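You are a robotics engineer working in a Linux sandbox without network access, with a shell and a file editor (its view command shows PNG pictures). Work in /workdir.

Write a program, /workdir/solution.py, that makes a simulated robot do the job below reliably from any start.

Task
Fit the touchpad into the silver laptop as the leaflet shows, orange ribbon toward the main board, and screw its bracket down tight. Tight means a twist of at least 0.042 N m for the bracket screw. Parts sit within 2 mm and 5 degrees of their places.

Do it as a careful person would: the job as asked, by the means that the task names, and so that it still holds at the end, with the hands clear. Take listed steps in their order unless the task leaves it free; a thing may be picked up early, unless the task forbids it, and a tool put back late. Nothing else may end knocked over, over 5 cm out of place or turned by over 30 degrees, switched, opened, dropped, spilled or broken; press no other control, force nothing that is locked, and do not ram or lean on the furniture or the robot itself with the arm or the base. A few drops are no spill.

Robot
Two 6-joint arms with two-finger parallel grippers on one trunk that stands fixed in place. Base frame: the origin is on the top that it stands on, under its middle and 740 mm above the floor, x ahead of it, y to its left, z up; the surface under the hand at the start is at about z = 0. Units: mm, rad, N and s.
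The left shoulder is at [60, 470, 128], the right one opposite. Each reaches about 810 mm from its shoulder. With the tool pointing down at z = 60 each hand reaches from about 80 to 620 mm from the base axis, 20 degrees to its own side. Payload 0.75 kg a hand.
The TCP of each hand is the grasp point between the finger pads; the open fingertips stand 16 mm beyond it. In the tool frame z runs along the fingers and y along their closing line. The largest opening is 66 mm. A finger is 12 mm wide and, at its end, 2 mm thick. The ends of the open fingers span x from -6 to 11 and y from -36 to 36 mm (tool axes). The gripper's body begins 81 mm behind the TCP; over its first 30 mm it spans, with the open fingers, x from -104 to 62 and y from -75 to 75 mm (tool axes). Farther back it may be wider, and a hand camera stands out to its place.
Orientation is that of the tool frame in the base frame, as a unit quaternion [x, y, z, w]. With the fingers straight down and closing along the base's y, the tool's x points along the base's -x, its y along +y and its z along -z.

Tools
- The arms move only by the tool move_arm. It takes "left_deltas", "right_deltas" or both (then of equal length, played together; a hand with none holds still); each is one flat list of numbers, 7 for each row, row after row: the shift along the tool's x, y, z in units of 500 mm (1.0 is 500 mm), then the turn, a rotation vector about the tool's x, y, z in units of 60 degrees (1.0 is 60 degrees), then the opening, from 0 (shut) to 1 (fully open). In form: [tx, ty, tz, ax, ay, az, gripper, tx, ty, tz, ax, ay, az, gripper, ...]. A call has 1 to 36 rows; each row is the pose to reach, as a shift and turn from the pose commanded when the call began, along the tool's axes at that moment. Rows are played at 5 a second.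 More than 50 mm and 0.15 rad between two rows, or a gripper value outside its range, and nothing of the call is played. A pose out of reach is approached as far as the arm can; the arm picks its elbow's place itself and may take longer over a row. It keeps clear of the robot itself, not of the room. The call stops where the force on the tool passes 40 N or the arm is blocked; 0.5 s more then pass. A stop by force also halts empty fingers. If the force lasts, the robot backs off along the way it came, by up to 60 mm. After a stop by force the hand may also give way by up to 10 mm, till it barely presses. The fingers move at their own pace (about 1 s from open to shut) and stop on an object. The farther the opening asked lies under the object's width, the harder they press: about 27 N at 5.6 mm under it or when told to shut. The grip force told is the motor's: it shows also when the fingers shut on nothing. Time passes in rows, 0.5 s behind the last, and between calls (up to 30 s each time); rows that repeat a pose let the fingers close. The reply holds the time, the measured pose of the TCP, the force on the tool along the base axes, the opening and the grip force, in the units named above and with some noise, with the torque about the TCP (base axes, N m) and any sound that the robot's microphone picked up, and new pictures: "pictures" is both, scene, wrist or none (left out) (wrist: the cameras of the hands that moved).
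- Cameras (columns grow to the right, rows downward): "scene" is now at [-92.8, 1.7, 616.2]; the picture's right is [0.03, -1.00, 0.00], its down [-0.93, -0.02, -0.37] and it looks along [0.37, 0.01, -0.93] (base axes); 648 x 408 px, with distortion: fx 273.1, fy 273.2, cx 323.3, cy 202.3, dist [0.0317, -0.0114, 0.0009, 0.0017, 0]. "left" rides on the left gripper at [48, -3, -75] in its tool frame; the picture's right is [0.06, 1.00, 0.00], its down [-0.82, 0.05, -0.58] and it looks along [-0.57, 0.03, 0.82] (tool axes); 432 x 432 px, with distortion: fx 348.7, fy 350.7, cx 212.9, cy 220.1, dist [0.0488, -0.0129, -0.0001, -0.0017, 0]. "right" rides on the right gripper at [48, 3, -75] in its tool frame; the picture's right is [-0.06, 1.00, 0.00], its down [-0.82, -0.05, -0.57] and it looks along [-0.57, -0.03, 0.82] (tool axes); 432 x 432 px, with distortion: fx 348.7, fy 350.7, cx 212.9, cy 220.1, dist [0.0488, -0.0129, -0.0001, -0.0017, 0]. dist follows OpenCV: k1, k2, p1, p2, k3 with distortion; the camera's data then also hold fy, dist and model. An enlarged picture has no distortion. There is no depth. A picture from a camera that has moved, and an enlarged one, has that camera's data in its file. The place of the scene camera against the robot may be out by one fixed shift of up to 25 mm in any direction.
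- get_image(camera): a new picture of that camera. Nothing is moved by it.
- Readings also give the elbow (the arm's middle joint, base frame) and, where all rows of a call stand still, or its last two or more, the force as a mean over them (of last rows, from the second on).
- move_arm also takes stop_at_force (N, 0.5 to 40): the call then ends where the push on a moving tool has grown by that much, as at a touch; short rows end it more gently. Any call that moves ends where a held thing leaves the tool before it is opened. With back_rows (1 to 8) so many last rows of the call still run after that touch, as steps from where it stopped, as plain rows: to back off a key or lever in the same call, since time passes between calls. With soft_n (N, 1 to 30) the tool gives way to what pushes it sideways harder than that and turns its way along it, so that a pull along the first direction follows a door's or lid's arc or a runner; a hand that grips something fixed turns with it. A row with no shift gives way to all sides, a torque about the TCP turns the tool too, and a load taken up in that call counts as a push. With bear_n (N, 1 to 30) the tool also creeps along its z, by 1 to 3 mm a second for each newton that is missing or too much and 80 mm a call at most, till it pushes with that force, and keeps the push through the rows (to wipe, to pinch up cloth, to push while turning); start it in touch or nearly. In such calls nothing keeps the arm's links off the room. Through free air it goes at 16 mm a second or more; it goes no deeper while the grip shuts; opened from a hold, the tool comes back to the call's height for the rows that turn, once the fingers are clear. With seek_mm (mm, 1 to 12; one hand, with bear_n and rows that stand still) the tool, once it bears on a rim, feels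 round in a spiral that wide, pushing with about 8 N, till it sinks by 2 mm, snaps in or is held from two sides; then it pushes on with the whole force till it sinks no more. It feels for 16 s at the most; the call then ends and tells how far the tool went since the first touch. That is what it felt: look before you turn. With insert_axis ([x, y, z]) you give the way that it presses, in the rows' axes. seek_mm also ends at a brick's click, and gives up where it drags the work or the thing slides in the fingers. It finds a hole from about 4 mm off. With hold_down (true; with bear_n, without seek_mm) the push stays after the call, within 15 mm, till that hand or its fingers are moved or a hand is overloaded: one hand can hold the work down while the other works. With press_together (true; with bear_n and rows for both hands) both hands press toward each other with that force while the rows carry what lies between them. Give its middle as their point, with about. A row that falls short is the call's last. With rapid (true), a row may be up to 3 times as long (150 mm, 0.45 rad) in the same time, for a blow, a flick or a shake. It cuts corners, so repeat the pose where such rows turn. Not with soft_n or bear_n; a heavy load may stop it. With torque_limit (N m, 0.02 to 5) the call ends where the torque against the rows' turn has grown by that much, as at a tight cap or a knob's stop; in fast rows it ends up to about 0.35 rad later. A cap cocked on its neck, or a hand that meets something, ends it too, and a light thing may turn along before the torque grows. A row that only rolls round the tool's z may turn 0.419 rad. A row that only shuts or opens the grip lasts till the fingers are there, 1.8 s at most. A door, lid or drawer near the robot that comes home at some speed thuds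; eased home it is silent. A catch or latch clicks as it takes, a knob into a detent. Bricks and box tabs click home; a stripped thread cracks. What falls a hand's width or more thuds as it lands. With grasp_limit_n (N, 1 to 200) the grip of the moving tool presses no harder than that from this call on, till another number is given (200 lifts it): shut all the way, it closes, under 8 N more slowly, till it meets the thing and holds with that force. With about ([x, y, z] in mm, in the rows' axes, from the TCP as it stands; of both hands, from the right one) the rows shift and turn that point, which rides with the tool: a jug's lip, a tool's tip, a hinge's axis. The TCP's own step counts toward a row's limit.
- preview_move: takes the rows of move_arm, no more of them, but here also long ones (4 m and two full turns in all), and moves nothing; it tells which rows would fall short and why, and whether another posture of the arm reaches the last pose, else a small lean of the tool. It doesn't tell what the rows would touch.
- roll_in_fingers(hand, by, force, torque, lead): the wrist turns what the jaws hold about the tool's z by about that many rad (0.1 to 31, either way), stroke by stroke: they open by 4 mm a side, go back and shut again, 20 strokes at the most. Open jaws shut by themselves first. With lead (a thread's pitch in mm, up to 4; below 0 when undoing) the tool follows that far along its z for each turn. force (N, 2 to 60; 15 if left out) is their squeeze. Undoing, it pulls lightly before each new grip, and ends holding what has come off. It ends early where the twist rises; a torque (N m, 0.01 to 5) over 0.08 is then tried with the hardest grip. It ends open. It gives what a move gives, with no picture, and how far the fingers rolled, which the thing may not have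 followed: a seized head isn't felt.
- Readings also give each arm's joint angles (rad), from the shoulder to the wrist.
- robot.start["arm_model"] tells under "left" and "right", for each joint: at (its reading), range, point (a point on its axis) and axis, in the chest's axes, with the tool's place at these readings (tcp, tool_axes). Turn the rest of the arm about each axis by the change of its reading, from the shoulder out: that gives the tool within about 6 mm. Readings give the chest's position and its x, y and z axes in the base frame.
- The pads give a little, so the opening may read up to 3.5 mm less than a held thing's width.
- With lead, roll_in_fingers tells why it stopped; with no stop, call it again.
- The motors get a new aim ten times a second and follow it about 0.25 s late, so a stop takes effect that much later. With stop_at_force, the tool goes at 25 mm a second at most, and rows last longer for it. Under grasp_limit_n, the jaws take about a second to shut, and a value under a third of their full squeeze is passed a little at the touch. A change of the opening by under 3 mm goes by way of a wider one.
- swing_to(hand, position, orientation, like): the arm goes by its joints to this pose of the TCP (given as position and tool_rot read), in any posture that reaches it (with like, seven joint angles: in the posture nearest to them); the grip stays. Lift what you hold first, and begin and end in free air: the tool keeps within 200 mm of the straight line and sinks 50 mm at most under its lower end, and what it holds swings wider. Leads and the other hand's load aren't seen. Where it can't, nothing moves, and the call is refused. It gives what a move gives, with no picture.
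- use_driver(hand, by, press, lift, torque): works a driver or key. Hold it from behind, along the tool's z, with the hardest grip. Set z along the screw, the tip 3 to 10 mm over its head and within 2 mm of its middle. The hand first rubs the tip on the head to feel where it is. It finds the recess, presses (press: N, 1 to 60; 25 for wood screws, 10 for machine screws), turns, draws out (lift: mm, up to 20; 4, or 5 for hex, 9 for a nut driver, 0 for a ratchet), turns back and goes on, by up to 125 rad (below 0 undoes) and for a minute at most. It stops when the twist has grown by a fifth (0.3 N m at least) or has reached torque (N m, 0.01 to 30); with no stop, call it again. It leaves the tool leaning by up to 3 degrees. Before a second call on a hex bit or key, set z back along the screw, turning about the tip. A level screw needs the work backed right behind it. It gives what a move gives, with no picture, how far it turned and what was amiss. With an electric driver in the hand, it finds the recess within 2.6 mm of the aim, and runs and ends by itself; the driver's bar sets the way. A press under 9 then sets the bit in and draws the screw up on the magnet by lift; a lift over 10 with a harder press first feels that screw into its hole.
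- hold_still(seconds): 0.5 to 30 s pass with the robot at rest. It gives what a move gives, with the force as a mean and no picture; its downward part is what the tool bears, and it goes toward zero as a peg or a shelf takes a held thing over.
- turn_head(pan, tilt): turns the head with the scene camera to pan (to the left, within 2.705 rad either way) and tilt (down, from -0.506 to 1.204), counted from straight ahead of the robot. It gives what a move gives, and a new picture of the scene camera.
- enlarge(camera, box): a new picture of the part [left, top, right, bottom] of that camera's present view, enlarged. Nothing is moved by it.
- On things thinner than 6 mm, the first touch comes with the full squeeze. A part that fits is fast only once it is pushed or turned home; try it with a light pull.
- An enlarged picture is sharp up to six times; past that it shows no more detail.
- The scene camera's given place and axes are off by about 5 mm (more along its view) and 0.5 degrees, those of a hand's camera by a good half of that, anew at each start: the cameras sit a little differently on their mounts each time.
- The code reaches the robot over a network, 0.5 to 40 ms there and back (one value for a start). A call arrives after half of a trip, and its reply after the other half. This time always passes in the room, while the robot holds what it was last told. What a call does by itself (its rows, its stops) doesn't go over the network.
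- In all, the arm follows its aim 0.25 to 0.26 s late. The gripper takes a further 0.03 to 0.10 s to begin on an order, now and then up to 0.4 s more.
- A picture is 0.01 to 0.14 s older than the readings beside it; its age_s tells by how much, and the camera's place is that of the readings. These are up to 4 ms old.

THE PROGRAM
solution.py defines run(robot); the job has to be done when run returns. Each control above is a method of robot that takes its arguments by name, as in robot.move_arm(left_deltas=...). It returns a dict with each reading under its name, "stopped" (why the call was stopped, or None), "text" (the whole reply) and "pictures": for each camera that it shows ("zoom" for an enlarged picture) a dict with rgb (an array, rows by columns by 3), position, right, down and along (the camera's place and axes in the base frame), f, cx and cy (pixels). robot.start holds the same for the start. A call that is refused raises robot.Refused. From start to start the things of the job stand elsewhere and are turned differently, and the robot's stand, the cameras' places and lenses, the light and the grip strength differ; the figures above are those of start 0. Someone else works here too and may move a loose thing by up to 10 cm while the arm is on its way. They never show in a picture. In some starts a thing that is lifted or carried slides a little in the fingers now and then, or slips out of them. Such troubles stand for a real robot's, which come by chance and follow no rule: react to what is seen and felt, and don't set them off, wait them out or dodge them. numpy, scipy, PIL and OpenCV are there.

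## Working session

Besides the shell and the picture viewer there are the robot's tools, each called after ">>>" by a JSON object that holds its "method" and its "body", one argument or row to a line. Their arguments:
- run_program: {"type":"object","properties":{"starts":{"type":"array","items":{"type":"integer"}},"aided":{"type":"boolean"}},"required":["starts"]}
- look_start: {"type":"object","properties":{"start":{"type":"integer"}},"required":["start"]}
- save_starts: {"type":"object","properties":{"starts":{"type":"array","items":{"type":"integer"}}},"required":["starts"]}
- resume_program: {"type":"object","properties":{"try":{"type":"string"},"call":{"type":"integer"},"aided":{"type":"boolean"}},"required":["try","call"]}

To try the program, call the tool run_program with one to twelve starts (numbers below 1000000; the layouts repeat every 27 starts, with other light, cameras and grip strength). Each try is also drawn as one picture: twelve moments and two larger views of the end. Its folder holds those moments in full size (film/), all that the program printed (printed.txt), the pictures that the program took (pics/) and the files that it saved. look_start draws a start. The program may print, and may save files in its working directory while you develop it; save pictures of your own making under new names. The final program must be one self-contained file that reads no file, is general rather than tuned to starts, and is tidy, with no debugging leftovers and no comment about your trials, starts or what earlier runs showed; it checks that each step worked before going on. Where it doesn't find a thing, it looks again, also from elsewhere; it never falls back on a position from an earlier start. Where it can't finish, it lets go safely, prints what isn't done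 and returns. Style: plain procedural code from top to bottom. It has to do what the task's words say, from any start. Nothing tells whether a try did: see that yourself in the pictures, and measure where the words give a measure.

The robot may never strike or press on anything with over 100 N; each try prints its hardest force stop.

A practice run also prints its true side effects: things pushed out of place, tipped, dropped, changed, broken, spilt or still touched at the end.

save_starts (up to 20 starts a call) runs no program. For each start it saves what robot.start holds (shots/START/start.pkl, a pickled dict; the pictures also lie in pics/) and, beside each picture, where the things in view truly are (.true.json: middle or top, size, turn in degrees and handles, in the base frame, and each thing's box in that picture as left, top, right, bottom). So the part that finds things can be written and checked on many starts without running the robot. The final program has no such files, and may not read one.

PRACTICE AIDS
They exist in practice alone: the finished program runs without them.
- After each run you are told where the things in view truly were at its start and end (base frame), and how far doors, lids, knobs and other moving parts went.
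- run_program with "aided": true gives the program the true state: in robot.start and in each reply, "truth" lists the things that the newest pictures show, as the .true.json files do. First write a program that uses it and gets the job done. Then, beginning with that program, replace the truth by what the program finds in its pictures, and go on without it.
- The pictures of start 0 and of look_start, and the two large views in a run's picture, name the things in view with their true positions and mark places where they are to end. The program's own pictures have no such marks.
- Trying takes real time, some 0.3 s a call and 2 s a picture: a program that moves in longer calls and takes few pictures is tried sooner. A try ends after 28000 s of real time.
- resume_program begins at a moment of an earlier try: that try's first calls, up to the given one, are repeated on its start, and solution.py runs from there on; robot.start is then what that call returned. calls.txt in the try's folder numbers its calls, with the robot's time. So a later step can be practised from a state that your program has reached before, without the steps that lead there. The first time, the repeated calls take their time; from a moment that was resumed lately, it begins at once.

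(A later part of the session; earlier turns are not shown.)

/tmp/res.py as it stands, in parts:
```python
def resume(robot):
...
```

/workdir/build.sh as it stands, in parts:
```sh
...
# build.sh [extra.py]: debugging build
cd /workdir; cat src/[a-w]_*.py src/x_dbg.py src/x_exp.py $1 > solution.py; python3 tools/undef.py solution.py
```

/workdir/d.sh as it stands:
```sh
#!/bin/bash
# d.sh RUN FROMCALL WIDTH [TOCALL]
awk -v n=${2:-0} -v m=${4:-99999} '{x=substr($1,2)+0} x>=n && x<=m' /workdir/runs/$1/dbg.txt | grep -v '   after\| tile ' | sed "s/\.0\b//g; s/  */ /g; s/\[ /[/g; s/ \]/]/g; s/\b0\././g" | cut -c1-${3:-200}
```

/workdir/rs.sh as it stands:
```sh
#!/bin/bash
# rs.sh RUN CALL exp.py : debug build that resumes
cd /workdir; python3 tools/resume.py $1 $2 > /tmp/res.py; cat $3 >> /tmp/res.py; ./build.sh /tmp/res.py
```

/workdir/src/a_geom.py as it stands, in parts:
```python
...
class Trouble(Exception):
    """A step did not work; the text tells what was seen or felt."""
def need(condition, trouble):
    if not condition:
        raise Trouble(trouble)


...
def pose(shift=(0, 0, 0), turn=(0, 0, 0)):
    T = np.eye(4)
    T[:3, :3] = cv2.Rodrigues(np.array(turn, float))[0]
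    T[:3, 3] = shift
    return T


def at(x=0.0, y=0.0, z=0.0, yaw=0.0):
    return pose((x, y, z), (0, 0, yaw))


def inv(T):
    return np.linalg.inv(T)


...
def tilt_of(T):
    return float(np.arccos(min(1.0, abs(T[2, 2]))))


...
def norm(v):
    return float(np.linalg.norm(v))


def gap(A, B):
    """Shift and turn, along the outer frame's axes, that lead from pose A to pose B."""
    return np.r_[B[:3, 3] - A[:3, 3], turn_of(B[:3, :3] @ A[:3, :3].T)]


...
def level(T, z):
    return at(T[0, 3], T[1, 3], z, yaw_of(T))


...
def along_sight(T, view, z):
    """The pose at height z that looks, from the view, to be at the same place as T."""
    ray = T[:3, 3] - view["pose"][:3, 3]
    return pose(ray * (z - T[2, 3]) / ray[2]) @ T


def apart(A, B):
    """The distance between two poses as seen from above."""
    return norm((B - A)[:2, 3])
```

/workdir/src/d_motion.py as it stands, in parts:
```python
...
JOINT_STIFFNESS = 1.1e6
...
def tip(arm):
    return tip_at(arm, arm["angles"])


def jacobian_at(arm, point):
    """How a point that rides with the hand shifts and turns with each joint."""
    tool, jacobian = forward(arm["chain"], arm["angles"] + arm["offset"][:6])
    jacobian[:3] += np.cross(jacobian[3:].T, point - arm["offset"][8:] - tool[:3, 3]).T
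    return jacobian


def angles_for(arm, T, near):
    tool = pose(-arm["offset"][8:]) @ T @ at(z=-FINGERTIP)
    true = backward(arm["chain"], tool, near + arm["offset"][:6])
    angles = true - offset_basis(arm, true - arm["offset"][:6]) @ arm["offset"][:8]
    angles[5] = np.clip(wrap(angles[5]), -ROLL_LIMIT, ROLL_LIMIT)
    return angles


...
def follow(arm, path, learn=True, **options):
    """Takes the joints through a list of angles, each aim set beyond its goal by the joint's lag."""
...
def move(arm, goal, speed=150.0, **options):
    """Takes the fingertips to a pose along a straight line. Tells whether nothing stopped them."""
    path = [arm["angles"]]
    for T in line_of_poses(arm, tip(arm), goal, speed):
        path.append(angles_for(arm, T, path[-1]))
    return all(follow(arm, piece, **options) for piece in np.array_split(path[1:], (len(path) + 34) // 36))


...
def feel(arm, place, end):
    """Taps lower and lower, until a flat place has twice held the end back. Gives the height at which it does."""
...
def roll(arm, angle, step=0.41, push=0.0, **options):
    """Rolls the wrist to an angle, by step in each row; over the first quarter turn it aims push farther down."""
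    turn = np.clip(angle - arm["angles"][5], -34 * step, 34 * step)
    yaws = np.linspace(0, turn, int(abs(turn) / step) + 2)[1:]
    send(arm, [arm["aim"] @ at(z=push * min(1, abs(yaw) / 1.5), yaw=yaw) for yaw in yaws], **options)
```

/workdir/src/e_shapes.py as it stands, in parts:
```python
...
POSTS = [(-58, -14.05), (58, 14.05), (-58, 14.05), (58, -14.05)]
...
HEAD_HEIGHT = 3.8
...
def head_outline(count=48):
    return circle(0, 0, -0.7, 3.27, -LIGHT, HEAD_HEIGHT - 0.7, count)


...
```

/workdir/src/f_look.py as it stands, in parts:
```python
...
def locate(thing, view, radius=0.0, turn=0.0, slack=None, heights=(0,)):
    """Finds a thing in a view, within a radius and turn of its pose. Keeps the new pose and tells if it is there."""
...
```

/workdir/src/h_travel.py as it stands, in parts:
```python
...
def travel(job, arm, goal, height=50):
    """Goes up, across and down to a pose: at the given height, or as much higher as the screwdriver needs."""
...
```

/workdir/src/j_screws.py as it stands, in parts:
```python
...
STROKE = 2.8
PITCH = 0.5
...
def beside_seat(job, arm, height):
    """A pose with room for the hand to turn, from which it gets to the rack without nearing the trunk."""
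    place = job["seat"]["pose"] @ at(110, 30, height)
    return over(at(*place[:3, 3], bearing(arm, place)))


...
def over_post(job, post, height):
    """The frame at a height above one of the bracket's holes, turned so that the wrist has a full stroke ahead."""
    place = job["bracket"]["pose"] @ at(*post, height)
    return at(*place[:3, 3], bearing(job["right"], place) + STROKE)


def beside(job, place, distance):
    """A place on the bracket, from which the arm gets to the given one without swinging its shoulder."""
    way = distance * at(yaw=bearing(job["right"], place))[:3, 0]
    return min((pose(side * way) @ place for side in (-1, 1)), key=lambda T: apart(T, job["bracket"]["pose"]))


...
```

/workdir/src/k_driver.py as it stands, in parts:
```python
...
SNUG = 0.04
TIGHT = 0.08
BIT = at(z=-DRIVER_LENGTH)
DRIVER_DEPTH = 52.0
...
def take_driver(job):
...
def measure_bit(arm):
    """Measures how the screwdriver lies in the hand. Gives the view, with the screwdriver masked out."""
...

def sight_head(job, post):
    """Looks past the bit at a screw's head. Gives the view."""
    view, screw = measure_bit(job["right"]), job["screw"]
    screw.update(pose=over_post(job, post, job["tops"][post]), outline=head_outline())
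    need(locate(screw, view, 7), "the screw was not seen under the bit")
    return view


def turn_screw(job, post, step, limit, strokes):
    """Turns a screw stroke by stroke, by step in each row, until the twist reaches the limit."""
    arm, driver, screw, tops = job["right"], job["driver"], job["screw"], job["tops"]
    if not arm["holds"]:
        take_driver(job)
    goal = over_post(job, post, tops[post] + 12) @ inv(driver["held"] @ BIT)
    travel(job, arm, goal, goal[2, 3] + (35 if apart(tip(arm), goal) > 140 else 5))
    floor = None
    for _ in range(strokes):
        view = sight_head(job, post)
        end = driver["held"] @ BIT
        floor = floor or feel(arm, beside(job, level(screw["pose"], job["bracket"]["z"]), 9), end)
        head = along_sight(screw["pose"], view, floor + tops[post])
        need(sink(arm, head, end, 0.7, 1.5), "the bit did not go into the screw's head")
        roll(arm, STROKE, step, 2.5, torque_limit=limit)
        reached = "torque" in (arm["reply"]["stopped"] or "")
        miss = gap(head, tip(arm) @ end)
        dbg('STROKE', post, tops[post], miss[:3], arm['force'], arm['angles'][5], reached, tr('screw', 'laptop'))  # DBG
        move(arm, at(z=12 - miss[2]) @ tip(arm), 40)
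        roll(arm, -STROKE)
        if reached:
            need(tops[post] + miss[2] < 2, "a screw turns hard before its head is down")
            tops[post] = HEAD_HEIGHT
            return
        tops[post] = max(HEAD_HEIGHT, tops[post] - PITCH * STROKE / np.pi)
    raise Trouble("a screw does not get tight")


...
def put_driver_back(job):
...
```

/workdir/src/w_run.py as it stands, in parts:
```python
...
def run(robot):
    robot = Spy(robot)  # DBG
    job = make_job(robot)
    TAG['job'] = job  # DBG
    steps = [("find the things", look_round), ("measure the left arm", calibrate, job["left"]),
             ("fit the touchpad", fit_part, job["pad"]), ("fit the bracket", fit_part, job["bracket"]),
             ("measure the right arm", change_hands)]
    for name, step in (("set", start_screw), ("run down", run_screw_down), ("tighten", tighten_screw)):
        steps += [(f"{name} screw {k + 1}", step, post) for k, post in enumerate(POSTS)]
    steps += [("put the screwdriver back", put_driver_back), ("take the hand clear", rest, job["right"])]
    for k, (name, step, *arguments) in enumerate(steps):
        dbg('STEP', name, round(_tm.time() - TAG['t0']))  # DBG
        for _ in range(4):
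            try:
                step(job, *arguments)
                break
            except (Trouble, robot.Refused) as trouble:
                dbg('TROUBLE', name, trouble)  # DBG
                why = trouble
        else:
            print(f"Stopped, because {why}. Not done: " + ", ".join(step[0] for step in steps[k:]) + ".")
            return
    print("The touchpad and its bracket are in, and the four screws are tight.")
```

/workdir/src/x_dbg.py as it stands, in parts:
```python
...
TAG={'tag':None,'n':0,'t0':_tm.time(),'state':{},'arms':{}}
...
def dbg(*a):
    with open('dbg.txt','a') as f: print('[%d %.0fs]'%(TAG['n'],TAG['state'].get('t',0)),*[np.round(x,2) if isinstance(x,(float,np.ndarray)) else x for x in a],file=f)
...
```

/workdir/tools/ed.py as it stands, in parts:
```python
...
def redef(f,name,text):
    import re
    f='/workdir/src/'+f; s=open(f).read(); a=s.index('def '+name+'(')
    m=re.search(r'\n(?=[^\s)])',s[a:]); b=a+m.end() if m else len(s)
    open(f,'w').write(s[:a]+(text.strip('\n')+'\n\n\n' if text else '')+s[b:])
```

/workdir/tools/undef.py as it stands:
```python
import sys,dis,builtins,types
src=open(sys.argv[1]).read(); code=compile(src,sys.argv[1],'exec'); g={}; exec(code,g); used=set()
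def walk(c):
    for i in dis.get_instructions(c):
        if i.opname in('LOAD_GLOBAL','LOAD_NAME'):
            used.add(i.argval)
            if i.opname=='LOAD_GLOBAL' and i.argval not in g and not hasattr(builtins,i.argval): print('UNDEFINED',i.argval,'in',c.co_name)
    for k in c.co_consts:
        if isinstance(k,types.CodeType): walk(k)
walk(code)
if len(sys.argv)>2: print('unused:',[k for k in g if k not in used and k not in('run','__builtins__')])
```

View /tmp/a.png

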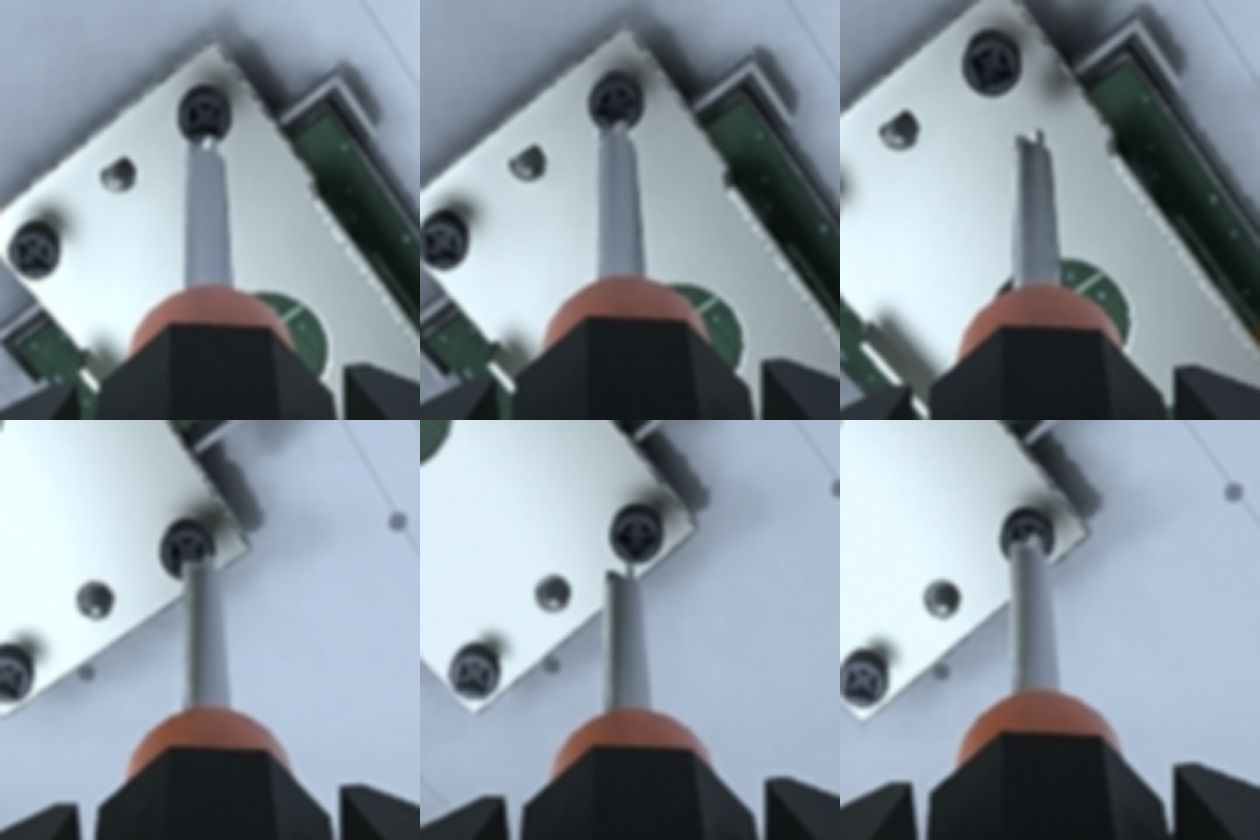

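```bash
cd /workdir; python3 - <<'E'
from tools.ed import *
redef('d_motion.py','tap','''
def rise_of(jacobian, elbow):
    """The change of the joints that lifts a point by 1 mm.

    A nearly straight arm would hardly turn its shoulder for that, so it is made to, and the wrist makes up for it."""
    rise = inv(jacobian)[:, 2]
    if elbow < 1.1:
        rise += (0.0015 - rise[1]) * np.r_[0, 1, np.linalg.solve(jacobian[:3, 2:5], -jacobian[:3, 1]), 0]
    return rise


def tap(arm, place, end, push, gain=0.4):
    """Lifts an end (a pose in the hand) and sets it down on a place, aiming push below it. Gives the miss.

    The same long way down each time leaves the joints with the same lag, so a trim can take up a share (gain) of
    the miss: sideways by the wrist, and in height if the tap is aimed to end in the air."""
    jacobian = jacobian_at(arm, (tip(arm) @ end)[:3, 3])
    rise, height = rise_of(jacobian, arm["angles"][2]), gap(place, tip(arm) @ end)[2]
    goal = angles_for(arm, place @ inv(end), arm["angles"]) + arm["trim"]
    path = [arm["angles"] + max(1, z - height) * rise for z in (5, 11)]
    follow(arm, path + [goal + z * rise for z in (16, 17, *np.linspace(13, -push, 5))], learn=False)
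    miss = gap(place, tip(arm) @ end)[:3]
    arm["trim"][3:5] -= gain * np.linalg.solve(jacobian[:2, 3:5], np.clip(miss[:2], -4, 4))
    if push < -3:
        arm["trim"] -= gain * (miss[2] + push) * rise
    dbg('tap', push, miss, arm['force'][2], tilt_of(tip(arm)) * 57.3)  # DBG
    return miss
''')
redef('d_motion.py','sink','''
def sink(arm, mouth, end, least, play, tries=20):
    """Taps until the end of the held thing sinks by least, within play of a hole's axis. Tells whether it did."""
    for k in range(tries):
        aside = at(yaw=2.4 * k)[:3, 0] * 0.3 * np.sqrt(max(0, k - 2))
        trim = arm["trim"].copy()
        miss = tap(arm, pose(aside) @ mouth, end, least + 1.2) + aside
        if norm(miss[:2]) < play and miss[2] < -least:
            arm["trim"] = trim
            return True
    return False
''')
redef('k_driver.py','sight_head','''
def sight_head(job, post, top):
    """Looks past the bit at a screw's head. Gives the view."""
    view, screw = measure_bit(job["right"]), job["screw"]
    screw.update(pose=over_post(job, post, top), outline=head_outline())
    need(locate(screw, view, 7), "the screw was not seen under the bit")
    job["bracket"]["pose"][:2, 3] += gap(over_post(job, post, top), screw["pose"])[:2]
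    return view


def hover(job, post, top):
    """The hand's pose with the bit over a screw, just far enough aside for the camera to see the whole head."""
    return over_post(job, post, top + 11) @ at(4) @ inv(job["driver"]["held"] @ BIT)
''')
redef('k_driver.py','turn_screw','''
def drive_screw(job, post):
    """Runs a screw down in fast strokes until it is snug, then turns it slowly until it is tight."""
    arm, driver, screw, tops = job["right"], job["driver"], job["screw"], job["tops"]
    if not arm["holds"]:
        take_driver(job)
    goal = hover(job, post, tops[post])
    if apart(tip(arm), goal) > 140:
        travel(job, arm, beside_seat(job, arm, goal[2, 3] + 25))
    travel(job, arm, goal, goal[2, 3] + 3)
    floor, snug = None, False
    for _ in range(16):
        view = sight_head(job, post, tops[post])
        end = driver["held"] @ BIT
        floor = floor or feel(arm, beside(job, level(screw["pose"], job["bracket"]["z"]), 9), end)
        head = along_sight(screw["pose"], view, floor + tops[post])
        sink(arm, head, end, 0.6, 1.5, 3 if tops[post] > HEAD_HEIGHT else 8)
        stopped = False
        if apart(head, tip(arm) @ end) < 2:
            lever = jacobian_at(arm, head[:3, 3])[2]
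            step, limit = (0.1, TIGHT) if snug else (0.41, SNUG)
            roll(arm, STROKE, step, PRESS * lever @ lever / JOINT_STIFFNESS, torque_limit=limit)
            stopped = "torque" in (arm["reply"]["stopped"] or "")
            tops[post] = HEAD_HEIGHT if stopped else max(HEAD_HEIGHT, tops[post] - PITCH * STROKE / np.pi)
        height = (tip(arm) @ end)[2, 3] - floor
        dbg('STROKE', tops[post], gap(head, tip(arm) @ end)[:2], height, arm['force'][2], arm['angles'][5], stopped, near('screw', head))  # DBG
        move(arm, hover(job, post, tops[post]) @ at(yaw=arm["angles"][5] + STROKE), 60, learn=False)
        roll(arm, -STROKE)
        need(not stopped or height < 2.3, "a screw turns hard before its head is down")
        if stopped and snug:
            return
        snug = snug or stopped
    raise Trouble("a screw does not get tight")
''')
redef('k_driver.py','run_screw_down','');redef('k_driver.py','tighten_screw','')
sub('k_driver.py','TIGHT = 0.08\n','TIGHT = 0.07\nPRESS = 11.0\n')
sub('w_run.py','(("set", start_screw), ("run down", run_screw_down), ("tighten", tighten_screw))','(("set", start_screw), ("tighten", drive_screw))')
open('src/x_dbg.py','a').write('''def near(name,T):
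    L=[t for t in TAG.get('truth',[]) if t['name'].endswith(name)]
    L=sorted(L,key=lambda t:np.hypot(*(np.array(t['centre'][:2])+TAG['job']['right']['offset'][8:10]-T[:2,3])))[:1]
    return ' '.join('%s y%d t%d'%([round(v) for v in t['centre']],t['yaw'],t['tilt']) for t in L)
''')
E
cat > exp/drive.py <<'E'
def run(robot):
    job=resume(robot); arm=job['right']; job['tops']=dict.fromkeys(POSTS,6.1)
    for post in (POSTS[2],POSTS[1]):
        drive_screw(job,post)
    put_driver_back(job)
E
./rs.sh 035_start0 337 exp/drive.py
```

```text
(no output)
```

>>> {"method": "resume_program", "body": {
  "try": "035_start0",
  "call": 337,
  "aided": true
}}

```text
start 0: the program crashed; ended at 822 s after 159 calls; force stops 0; side effects: tp driver is still touched; picture: runs/042_start0/film.png
truly, at the start (base frame, mm): green touchpad middle [277.0, 342.0, 14.0], turned -103.0 degrees; touchpad bracket middle [190.0, 367.0, 16.0], turned -108.0 degrees; leaflet middle [497.0, 49.0, 133.0], turned -97.0 degrees; small screwdriver middle [325.0, -286.0, 76.0], turned -85.0 degrees; silver laptop middle [208.0, 30.0, 10.0], turned -90.0 degrees; screwdriver stand middle [324.0, -285.0, 23.0], turned -85.0 degrees; parts board middle [234.0, 354.0, 6.0], turned -106.0 degrees; duct tape middle [530.0, -390.0, 24.0], turned -90.0 degrees; screw rack middle [14.0, -237.0, 7.0], turned -77.0 degrees; mug middle [520.0, 430.0, 48.0], turned 60.0 degrees
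truly, at the end (base frame, mm): green touchpad middle [139.0, 28.0, 11.0], turned -90.0 degrees; touchpad bracket middle [139.0, 29.0, 18.0], turned -90.0 degrees; bracket screw middle [125.0, 86.0, 17.0], turned 101.0 degrees; bracket screw middle [153.0, 86.0, 16.0], turned 67.0 degrees; small screwdriver middle [151.0, 83.0, 96.0], turned -154.0 degrees; silver laptop middle [208.0, 29.0, 10.0], turned -90.0 degrees; parts board middle [234.0, 354.0, 6.0], turned -106.0 degrees; leaflet middle [497.0, 49.0, 133.0], turned -97.0 degrees; mug middle [520.0, 430.0, 48.0], turned 60.0 degrees; screw rack middle [16.0, -236.0, 7.0], turned -77.0 degrees; screwdriver stand middle [324.0, -286.0, 23.0], turned -85.0 degrees
Traceback (most recent call last):
  File "solution.py", line 1384, in run
    drive_screw(job,post)
    ~~~~~~~~~~~^^^^^^^^^^
  File "solution.py", line 1231, in drive_screw
    raise Trouble("a screw does not get tight")
<run_path>.Trouble: a screw does not get tight
```

```bash
cd /workdir; ./d.sh 042_start0 315 150 | grep -v 'locate screwdriver 1\|locate screw '
```

```text
[341 508s] bit [-.96 -.22 83.6] .77
[342 511s] tap -4 [1.73 4.14 -.13] 1.3 .34
[343 513s] tap -4 [-.97 .33 4.88] 3 1.14
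[344 516s] tap 1 [.38 -.12 -.26] 5.3 1.12
[345 518s] tap 1.86 [-.28 -.04 -.33] 6.3 1.05
[346 520s] tap 1.8 [-.38 -.64 -.01] 6 1.22
[347 522s] tap 1.8 [-.44 .43 .04] 6.1 .92
[348 525s] tap 1.8 [.48 .58 -.3] 5 .88
[349 529s] STROKE 5.65 [-.69 .73] 4.97 7.9 2.79 False [153, 86, 17] y12 t0
[353 534s] bit [-.65 .38 83.44] .92
[354 536s] tap 1.8 [.43 .04 -.65] 6 .87
[355 541s] STROKE 5.21 [1.1 .91] 6.54 1.5 2.79 False [153, 86, 17] y-109 t0
[359 546s] bit [.07 .29 83.42] 1.35
[360 549s] tap 1.8 [.33 .24 -.5] 5.7 1.35
[361 551s] tap 1.8 [.54 -.31 -.15] -3 1.67
[362 554s] tap 1.8 [.73 -.33 -.63] 4.8 1.57
[363 557s] STROKE 4.76 [1.38 1.78] 7.3 -2.4 2.79 False [153, 86, 17] y134 t0
[367 562s] bit [-.74 -.09 83.07] .79
[368 565s] tap 1.8 [.42 .56 .03] 5.3 .84
[369 567s] tap 1.8 [.25 -.29 .01] 6.2 1.06
[370 569s] tap 1.8 [.4 -.07 -.1] 3.4 1.18
[371 574s] STROKE 4.32 [.8 -.25] 5.8 -2.2 2.8 False [153, 86, 16] y-110 t0
[375 579s] bit [.54 -.68 82.86] 1.67
[376 581s] tap 1.8 [.51 2. .71] 3.9 1.47
[377 583s] tap 1.8 [-.57 -.6 .56] 6 1.77
[378 586s] tap 1.8 [-.61 -1.21 .55] 6.4 1.99
[379 590s] STROKE 3.87 [.52 -.48] 3.48 1.2 2.79 False [153, 86, 16] y156 t0
[383 594s] bit [4.11 -.08 82.25] 3.92
[384 597s] tap 1.8 [-.83 -3.52 3.85] 1.1 3.5
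[385 599s] tap 1.8 [-.61 -2.79 1.07] 1.8 3.48
[386 602s] tap 1.8 [-.55 -2.07 1.24] 5.6 3.21
[386 602s] STROKE 3.87 [-.55 -2.07] 5.11 5.6 -2.9 False [153, 86, 16] y156 t0
[390 604s] bit [4.12 -.11 82.28] 3.9
[391 606s] tap 1.8 [-.8 .03 .97] 5.2 3.1
[392 609s] tap 1.8 [-.06 .39 -.1] -.5 2.96
[393 611s] tap 1.8 [.06 .75 -.21] 4.5 2.94
[394 614s] STROKE 3.8 [-3.46 1.33] 4.54 -2.2 2.79 False [153, 86, 16] y156 t0
[398 620s] bit [4.66 .1 81.61] 4.3
[399 623s] tap 1.8 [-.3 -1.71 2.09] -1.4 3.55
[400 625s] tap 1.8 [-.34 -.09 1.04] 1.9 3.28
[401 627s] tap 1.8 [1.22 -.26 4.04] .1 3.07
[402 630s] tap 1.8 [-.07 -1.4 1.01] 3.6 3.54
[403 632s] tap 1.8 [.91 -.2 .84] 4.5 3.35
[404 634s] tap 1.8 [.48 -.24 4.09] .1 3.21
[405 637s] tap 1.8 [.16 -.55 5.21] -.3 3.14
[406 639s] tap 1.8 [-1.49 -1.4 -4.41] 2.2 4.1
[406 639s] STROKE 3.8 [-1.8 -2.] -.61 2.2 -2.9 False [153, 86, 16] y157 t0
[410 642s] bit [3.07 .08 81.12] 3.24
[411 644s] tap 1.8 [-.44 1.05 4.16] -3.7 1.97
[412 647s] tap 1.8 [1.28 1.96 .07] -.7 2.56
[413 649s] tap 1.8 [1.82 3.49 4.53] -1.3 2.05
[414 651s] tap 1.8 [.04 .56 1.05] 0 2.88
[415 654s] tap 1.8 [-.17 -5.05 -3.79] 5.6 3.03
[416 656s] tap 1.8 [-.61 3.25 5.28] .4 2.36
[417 658s] tap 1.8 [1.27 1.17 .03] 3.6 2.6
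[418 661s] tap 1.8 [.17 .8 2.15] .1 2.93
[419 665s] STROKE 3.8 [-5.31 1.49] -.23 1.2 2.79 False [153, 86, 16] y128 t0
[423 670s] bit [2.31 -.06 80.96] 2.68
[424 672s] tap 1.8 [.52 1.98 -1.24] -1.6 2.43
[425 674s] tap 1.8 [.44 1.36 -1.24] 4.8 2.57
[426 678s] STROKE 3.8 [-4.68 2.22] 2.81 -2.1 2.79 False [153, 86, 16] y79 t0
[430 683s] bit [2.82 .13 80.74] 3
[431 686s] tap 1.8 [-.67 1.24 .82] 3.3 2.69
[432 688s] tap 1.8 [-1.08 -.97 5.46] .1 2.82
[433 690s] tap 1.8 [-.65 -2.69 .97] 7.1 2.76
[434 693s] tap 1.8 [.82 2.07 7.15] 1.1 2.02
[435 695s] tap 1.8 [.39 -.49 -.11] .9 3.02
[436 698s] tap 1.8 [.95 1.13 4.52] -.9 2.36
[437 700s] tap 1.8 [.05 -1.67 -.45] 4.4 2.91
[438 702s] tap 1.8 [-1.94 -5.91 -4.24] 1.7 3.17
[438 702s] STROKE 3.8 [-2.25 -6.51] -.44 1.7 -2.9 False [153, 86, 16] y78 t0
[442 705s] bit [4.25 -.16 80.05] 3.94
[443 707s] tap 1.8 [-1.94 -5.38 -2.5] 2.3 3.47
[444 710s] tap 1.8 [-.22 -4.94 -3.9] 5.9 3.38
[445 712s] tap 1.8 [.07 -3.01 1.14] 8.4 2.74
[446 714s] tap 1.8 [-.29 -1.97 1.07] -3.8 2.37
[447 717s] tap 1.8 [.96 -.74 -4.02] 6.3 2.56
[448 720s] STROKE 3.8 [-4.36 .46] .59 -1.4 2.79 False [153, 86, 16] y78 t0
[452 725s] bit [.02 .17 80.15] 1.07
[453 728s] tap 1.8 [1.21 7.29 -3.67] 5.6 .79
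[454 730s] tap 1.8 [.81 6.28 -3.61] 1.5 .8
[455 732s] tap 1.8 [.71 4.71 1.47] 7.9 .69
[456 735s] tap 1.8 [1.63 3.74 .25] -2.6 .66
[457 737s] tap 1.8 [.58 1.38 1.46] 6.7 .99
[458 740s] tap 1.8 [-.74 .15 -3.88] 5.4 1.56
[459 743s] STROKE 3.8 [2.8 3.04] 2.81 -.4 2.79 False [153, 86, 16] y67 t0
[463 749s] bit [.54 2.32 80.13] 2.11
[464 751s] tap 1.8 [-1.32 2.01 1.27] 7.1 2.42
[465 754s] tap 1.8 [-.16 1.19 1.27] 7.4 2.26
[466 756s] tap 1.8 [.77 -.83 -.46] 6.1 2.24
[467 758s] tap 1.8 [-.01 -1.28 -3.9] 3.7 2.44
[468 762s] STROKE 3.8 [1.29 2.55] 4.07 1.5 2.79 False [153, 86, 16] y66 t0
[472 767s] bit [2.54 2.53 80.11] 3.25
[473 770s] tap 1.8 [-.52 .44 1.21] 6.2 3.41
[474 772s] tap 1.8 [.16 .89 1.11] 3.7 3.33
[475 774s] tap 1.8 [.55 -.12 1.21] 3.7 3.28
[476 777s] tap 1.8 [.17 .82 5.41] -1.3 3.12
[477 779s] tap 1.8 [.82 -.73 .9] 5.6 3.53
[478 781s] tap 1.8 [-.22 1.32 6.6] -1.2 3.21
[479 784s] tap 1.8 [-1.11 -2.34 -4.2] -3.5 4
[480 786s] tap 1.8 [-.98 -.34 -4.27] 3.6 3.74
[481 790s] STROKE 3.8 [-3.16 1.46] -.22 -2.4 2.79 False [153, 86, 16] y68 t0
[485 795s] bit [-.85 .8 79.82] .7
[486 798s] tap 1.8 [-1.03 .44 1.37] 7.1 1.12
[487 800s] tap 1.8 [1.22 .68 1.4] 7.6 .74
[488 802s] tap 1.8 [-.37 -.66 1.25] 7.1 1.05
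[489 805s] tap 1.8 [-.67 -.02 1.22] 6.7 1.07
[490 807s] tap 1.8 [.36 .26 1.44] 7.9 .89
[491 810s] tap 1.8 [-1.55 -.79 -3.97] 5.6 1.32
[492 812s] tap 1.8 [.58 .26 -.38] 6.7 .87
[493 814s] tap 1.8 [-.1 -.56 -3.78] 4.4 1.03
[494 818s] STROKE 3.8 [2.87 .99] .24 1.1 2.79 False [153, 86, 16] y67 t0
```

```bash
cd /workdir; ls; ls runs | tail -5; wc -l src/*; cat build.sh rs.sh d.sh s.sh v.sh
```

```text
__pycache__
build.sh
d.sh
exp
old
pics
rs.sh
runs
s.sh
shots
solution.py
src
start0
tools
v.sh
038_start0
039_start0
040_start0
041_start0
042_start0
   85 src/a_geom.py
  217 src/b_vision.py
   37 src/c_kin.py
  279 src/d_motion.py
  112 src/e_shapes.py
  115 src/f_look.py
   37 src/g_find.py
   94 src/h_travel.py
   59 src/i_parts.py
  105 src/j_screws.py
  118 src/k_driver.py
   26 src/kin.py
   61 src/w_run.py
   46 src/x0.py
   40 src/x_dbg.py
    5 src/x_exp.py
 1436 total
#!/bin/bash
# build.sh [extra.py]: debugging build
cd /workdir; cat src/[a-w]_*.py src/x_dbg.py src/x_exp.py $1 > solution.py; python3 tools/undef.py solution.py
#!/bin/bash
# rs.sh RUN CALL exp.py : debug build that resumes
cd /workdir; python3 tools/resume.py $1 $2 > /tmp/res.py; cat $3 >> /tmp/res.py; ./build.sh /tmp/res.py
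#!/bin/bash
# d.sh RUN FROMCALL WIDTH [TOCALL]
awk -v n=${2:-0} -v m=${4:-99999} '{x=substr($1,2)+0} x>=n && x<=m' /workdir/runs/$1/dbg.txt | grep -v '   after\| tile ' | sed "s/\.0\b//g; s/  */ /g; s/\[ /[/g; s/ \]/]/g; s/\b0\././g" | cut -c1-${3:-200}
#!/bin/bash
# s.sh RUN 'step name' NLINES WIDTH
cd /workdir; n=$(grep -m1 "STEP $2" runs/$1/dbg.txt | sed 's/\[//; s/ .*//'); ./d.sh $1 ${n:-99999} ${4:-150} | head -${3:-60}
#!/bin/bash
# v.sh RUN SLICE COLS
cd /workdir; python3 - <<F
from tools.vz import *
S=shots('$1'); S=${2:-S}; show(S,${3:-4},${4:-1},gamma=.7)
F
```

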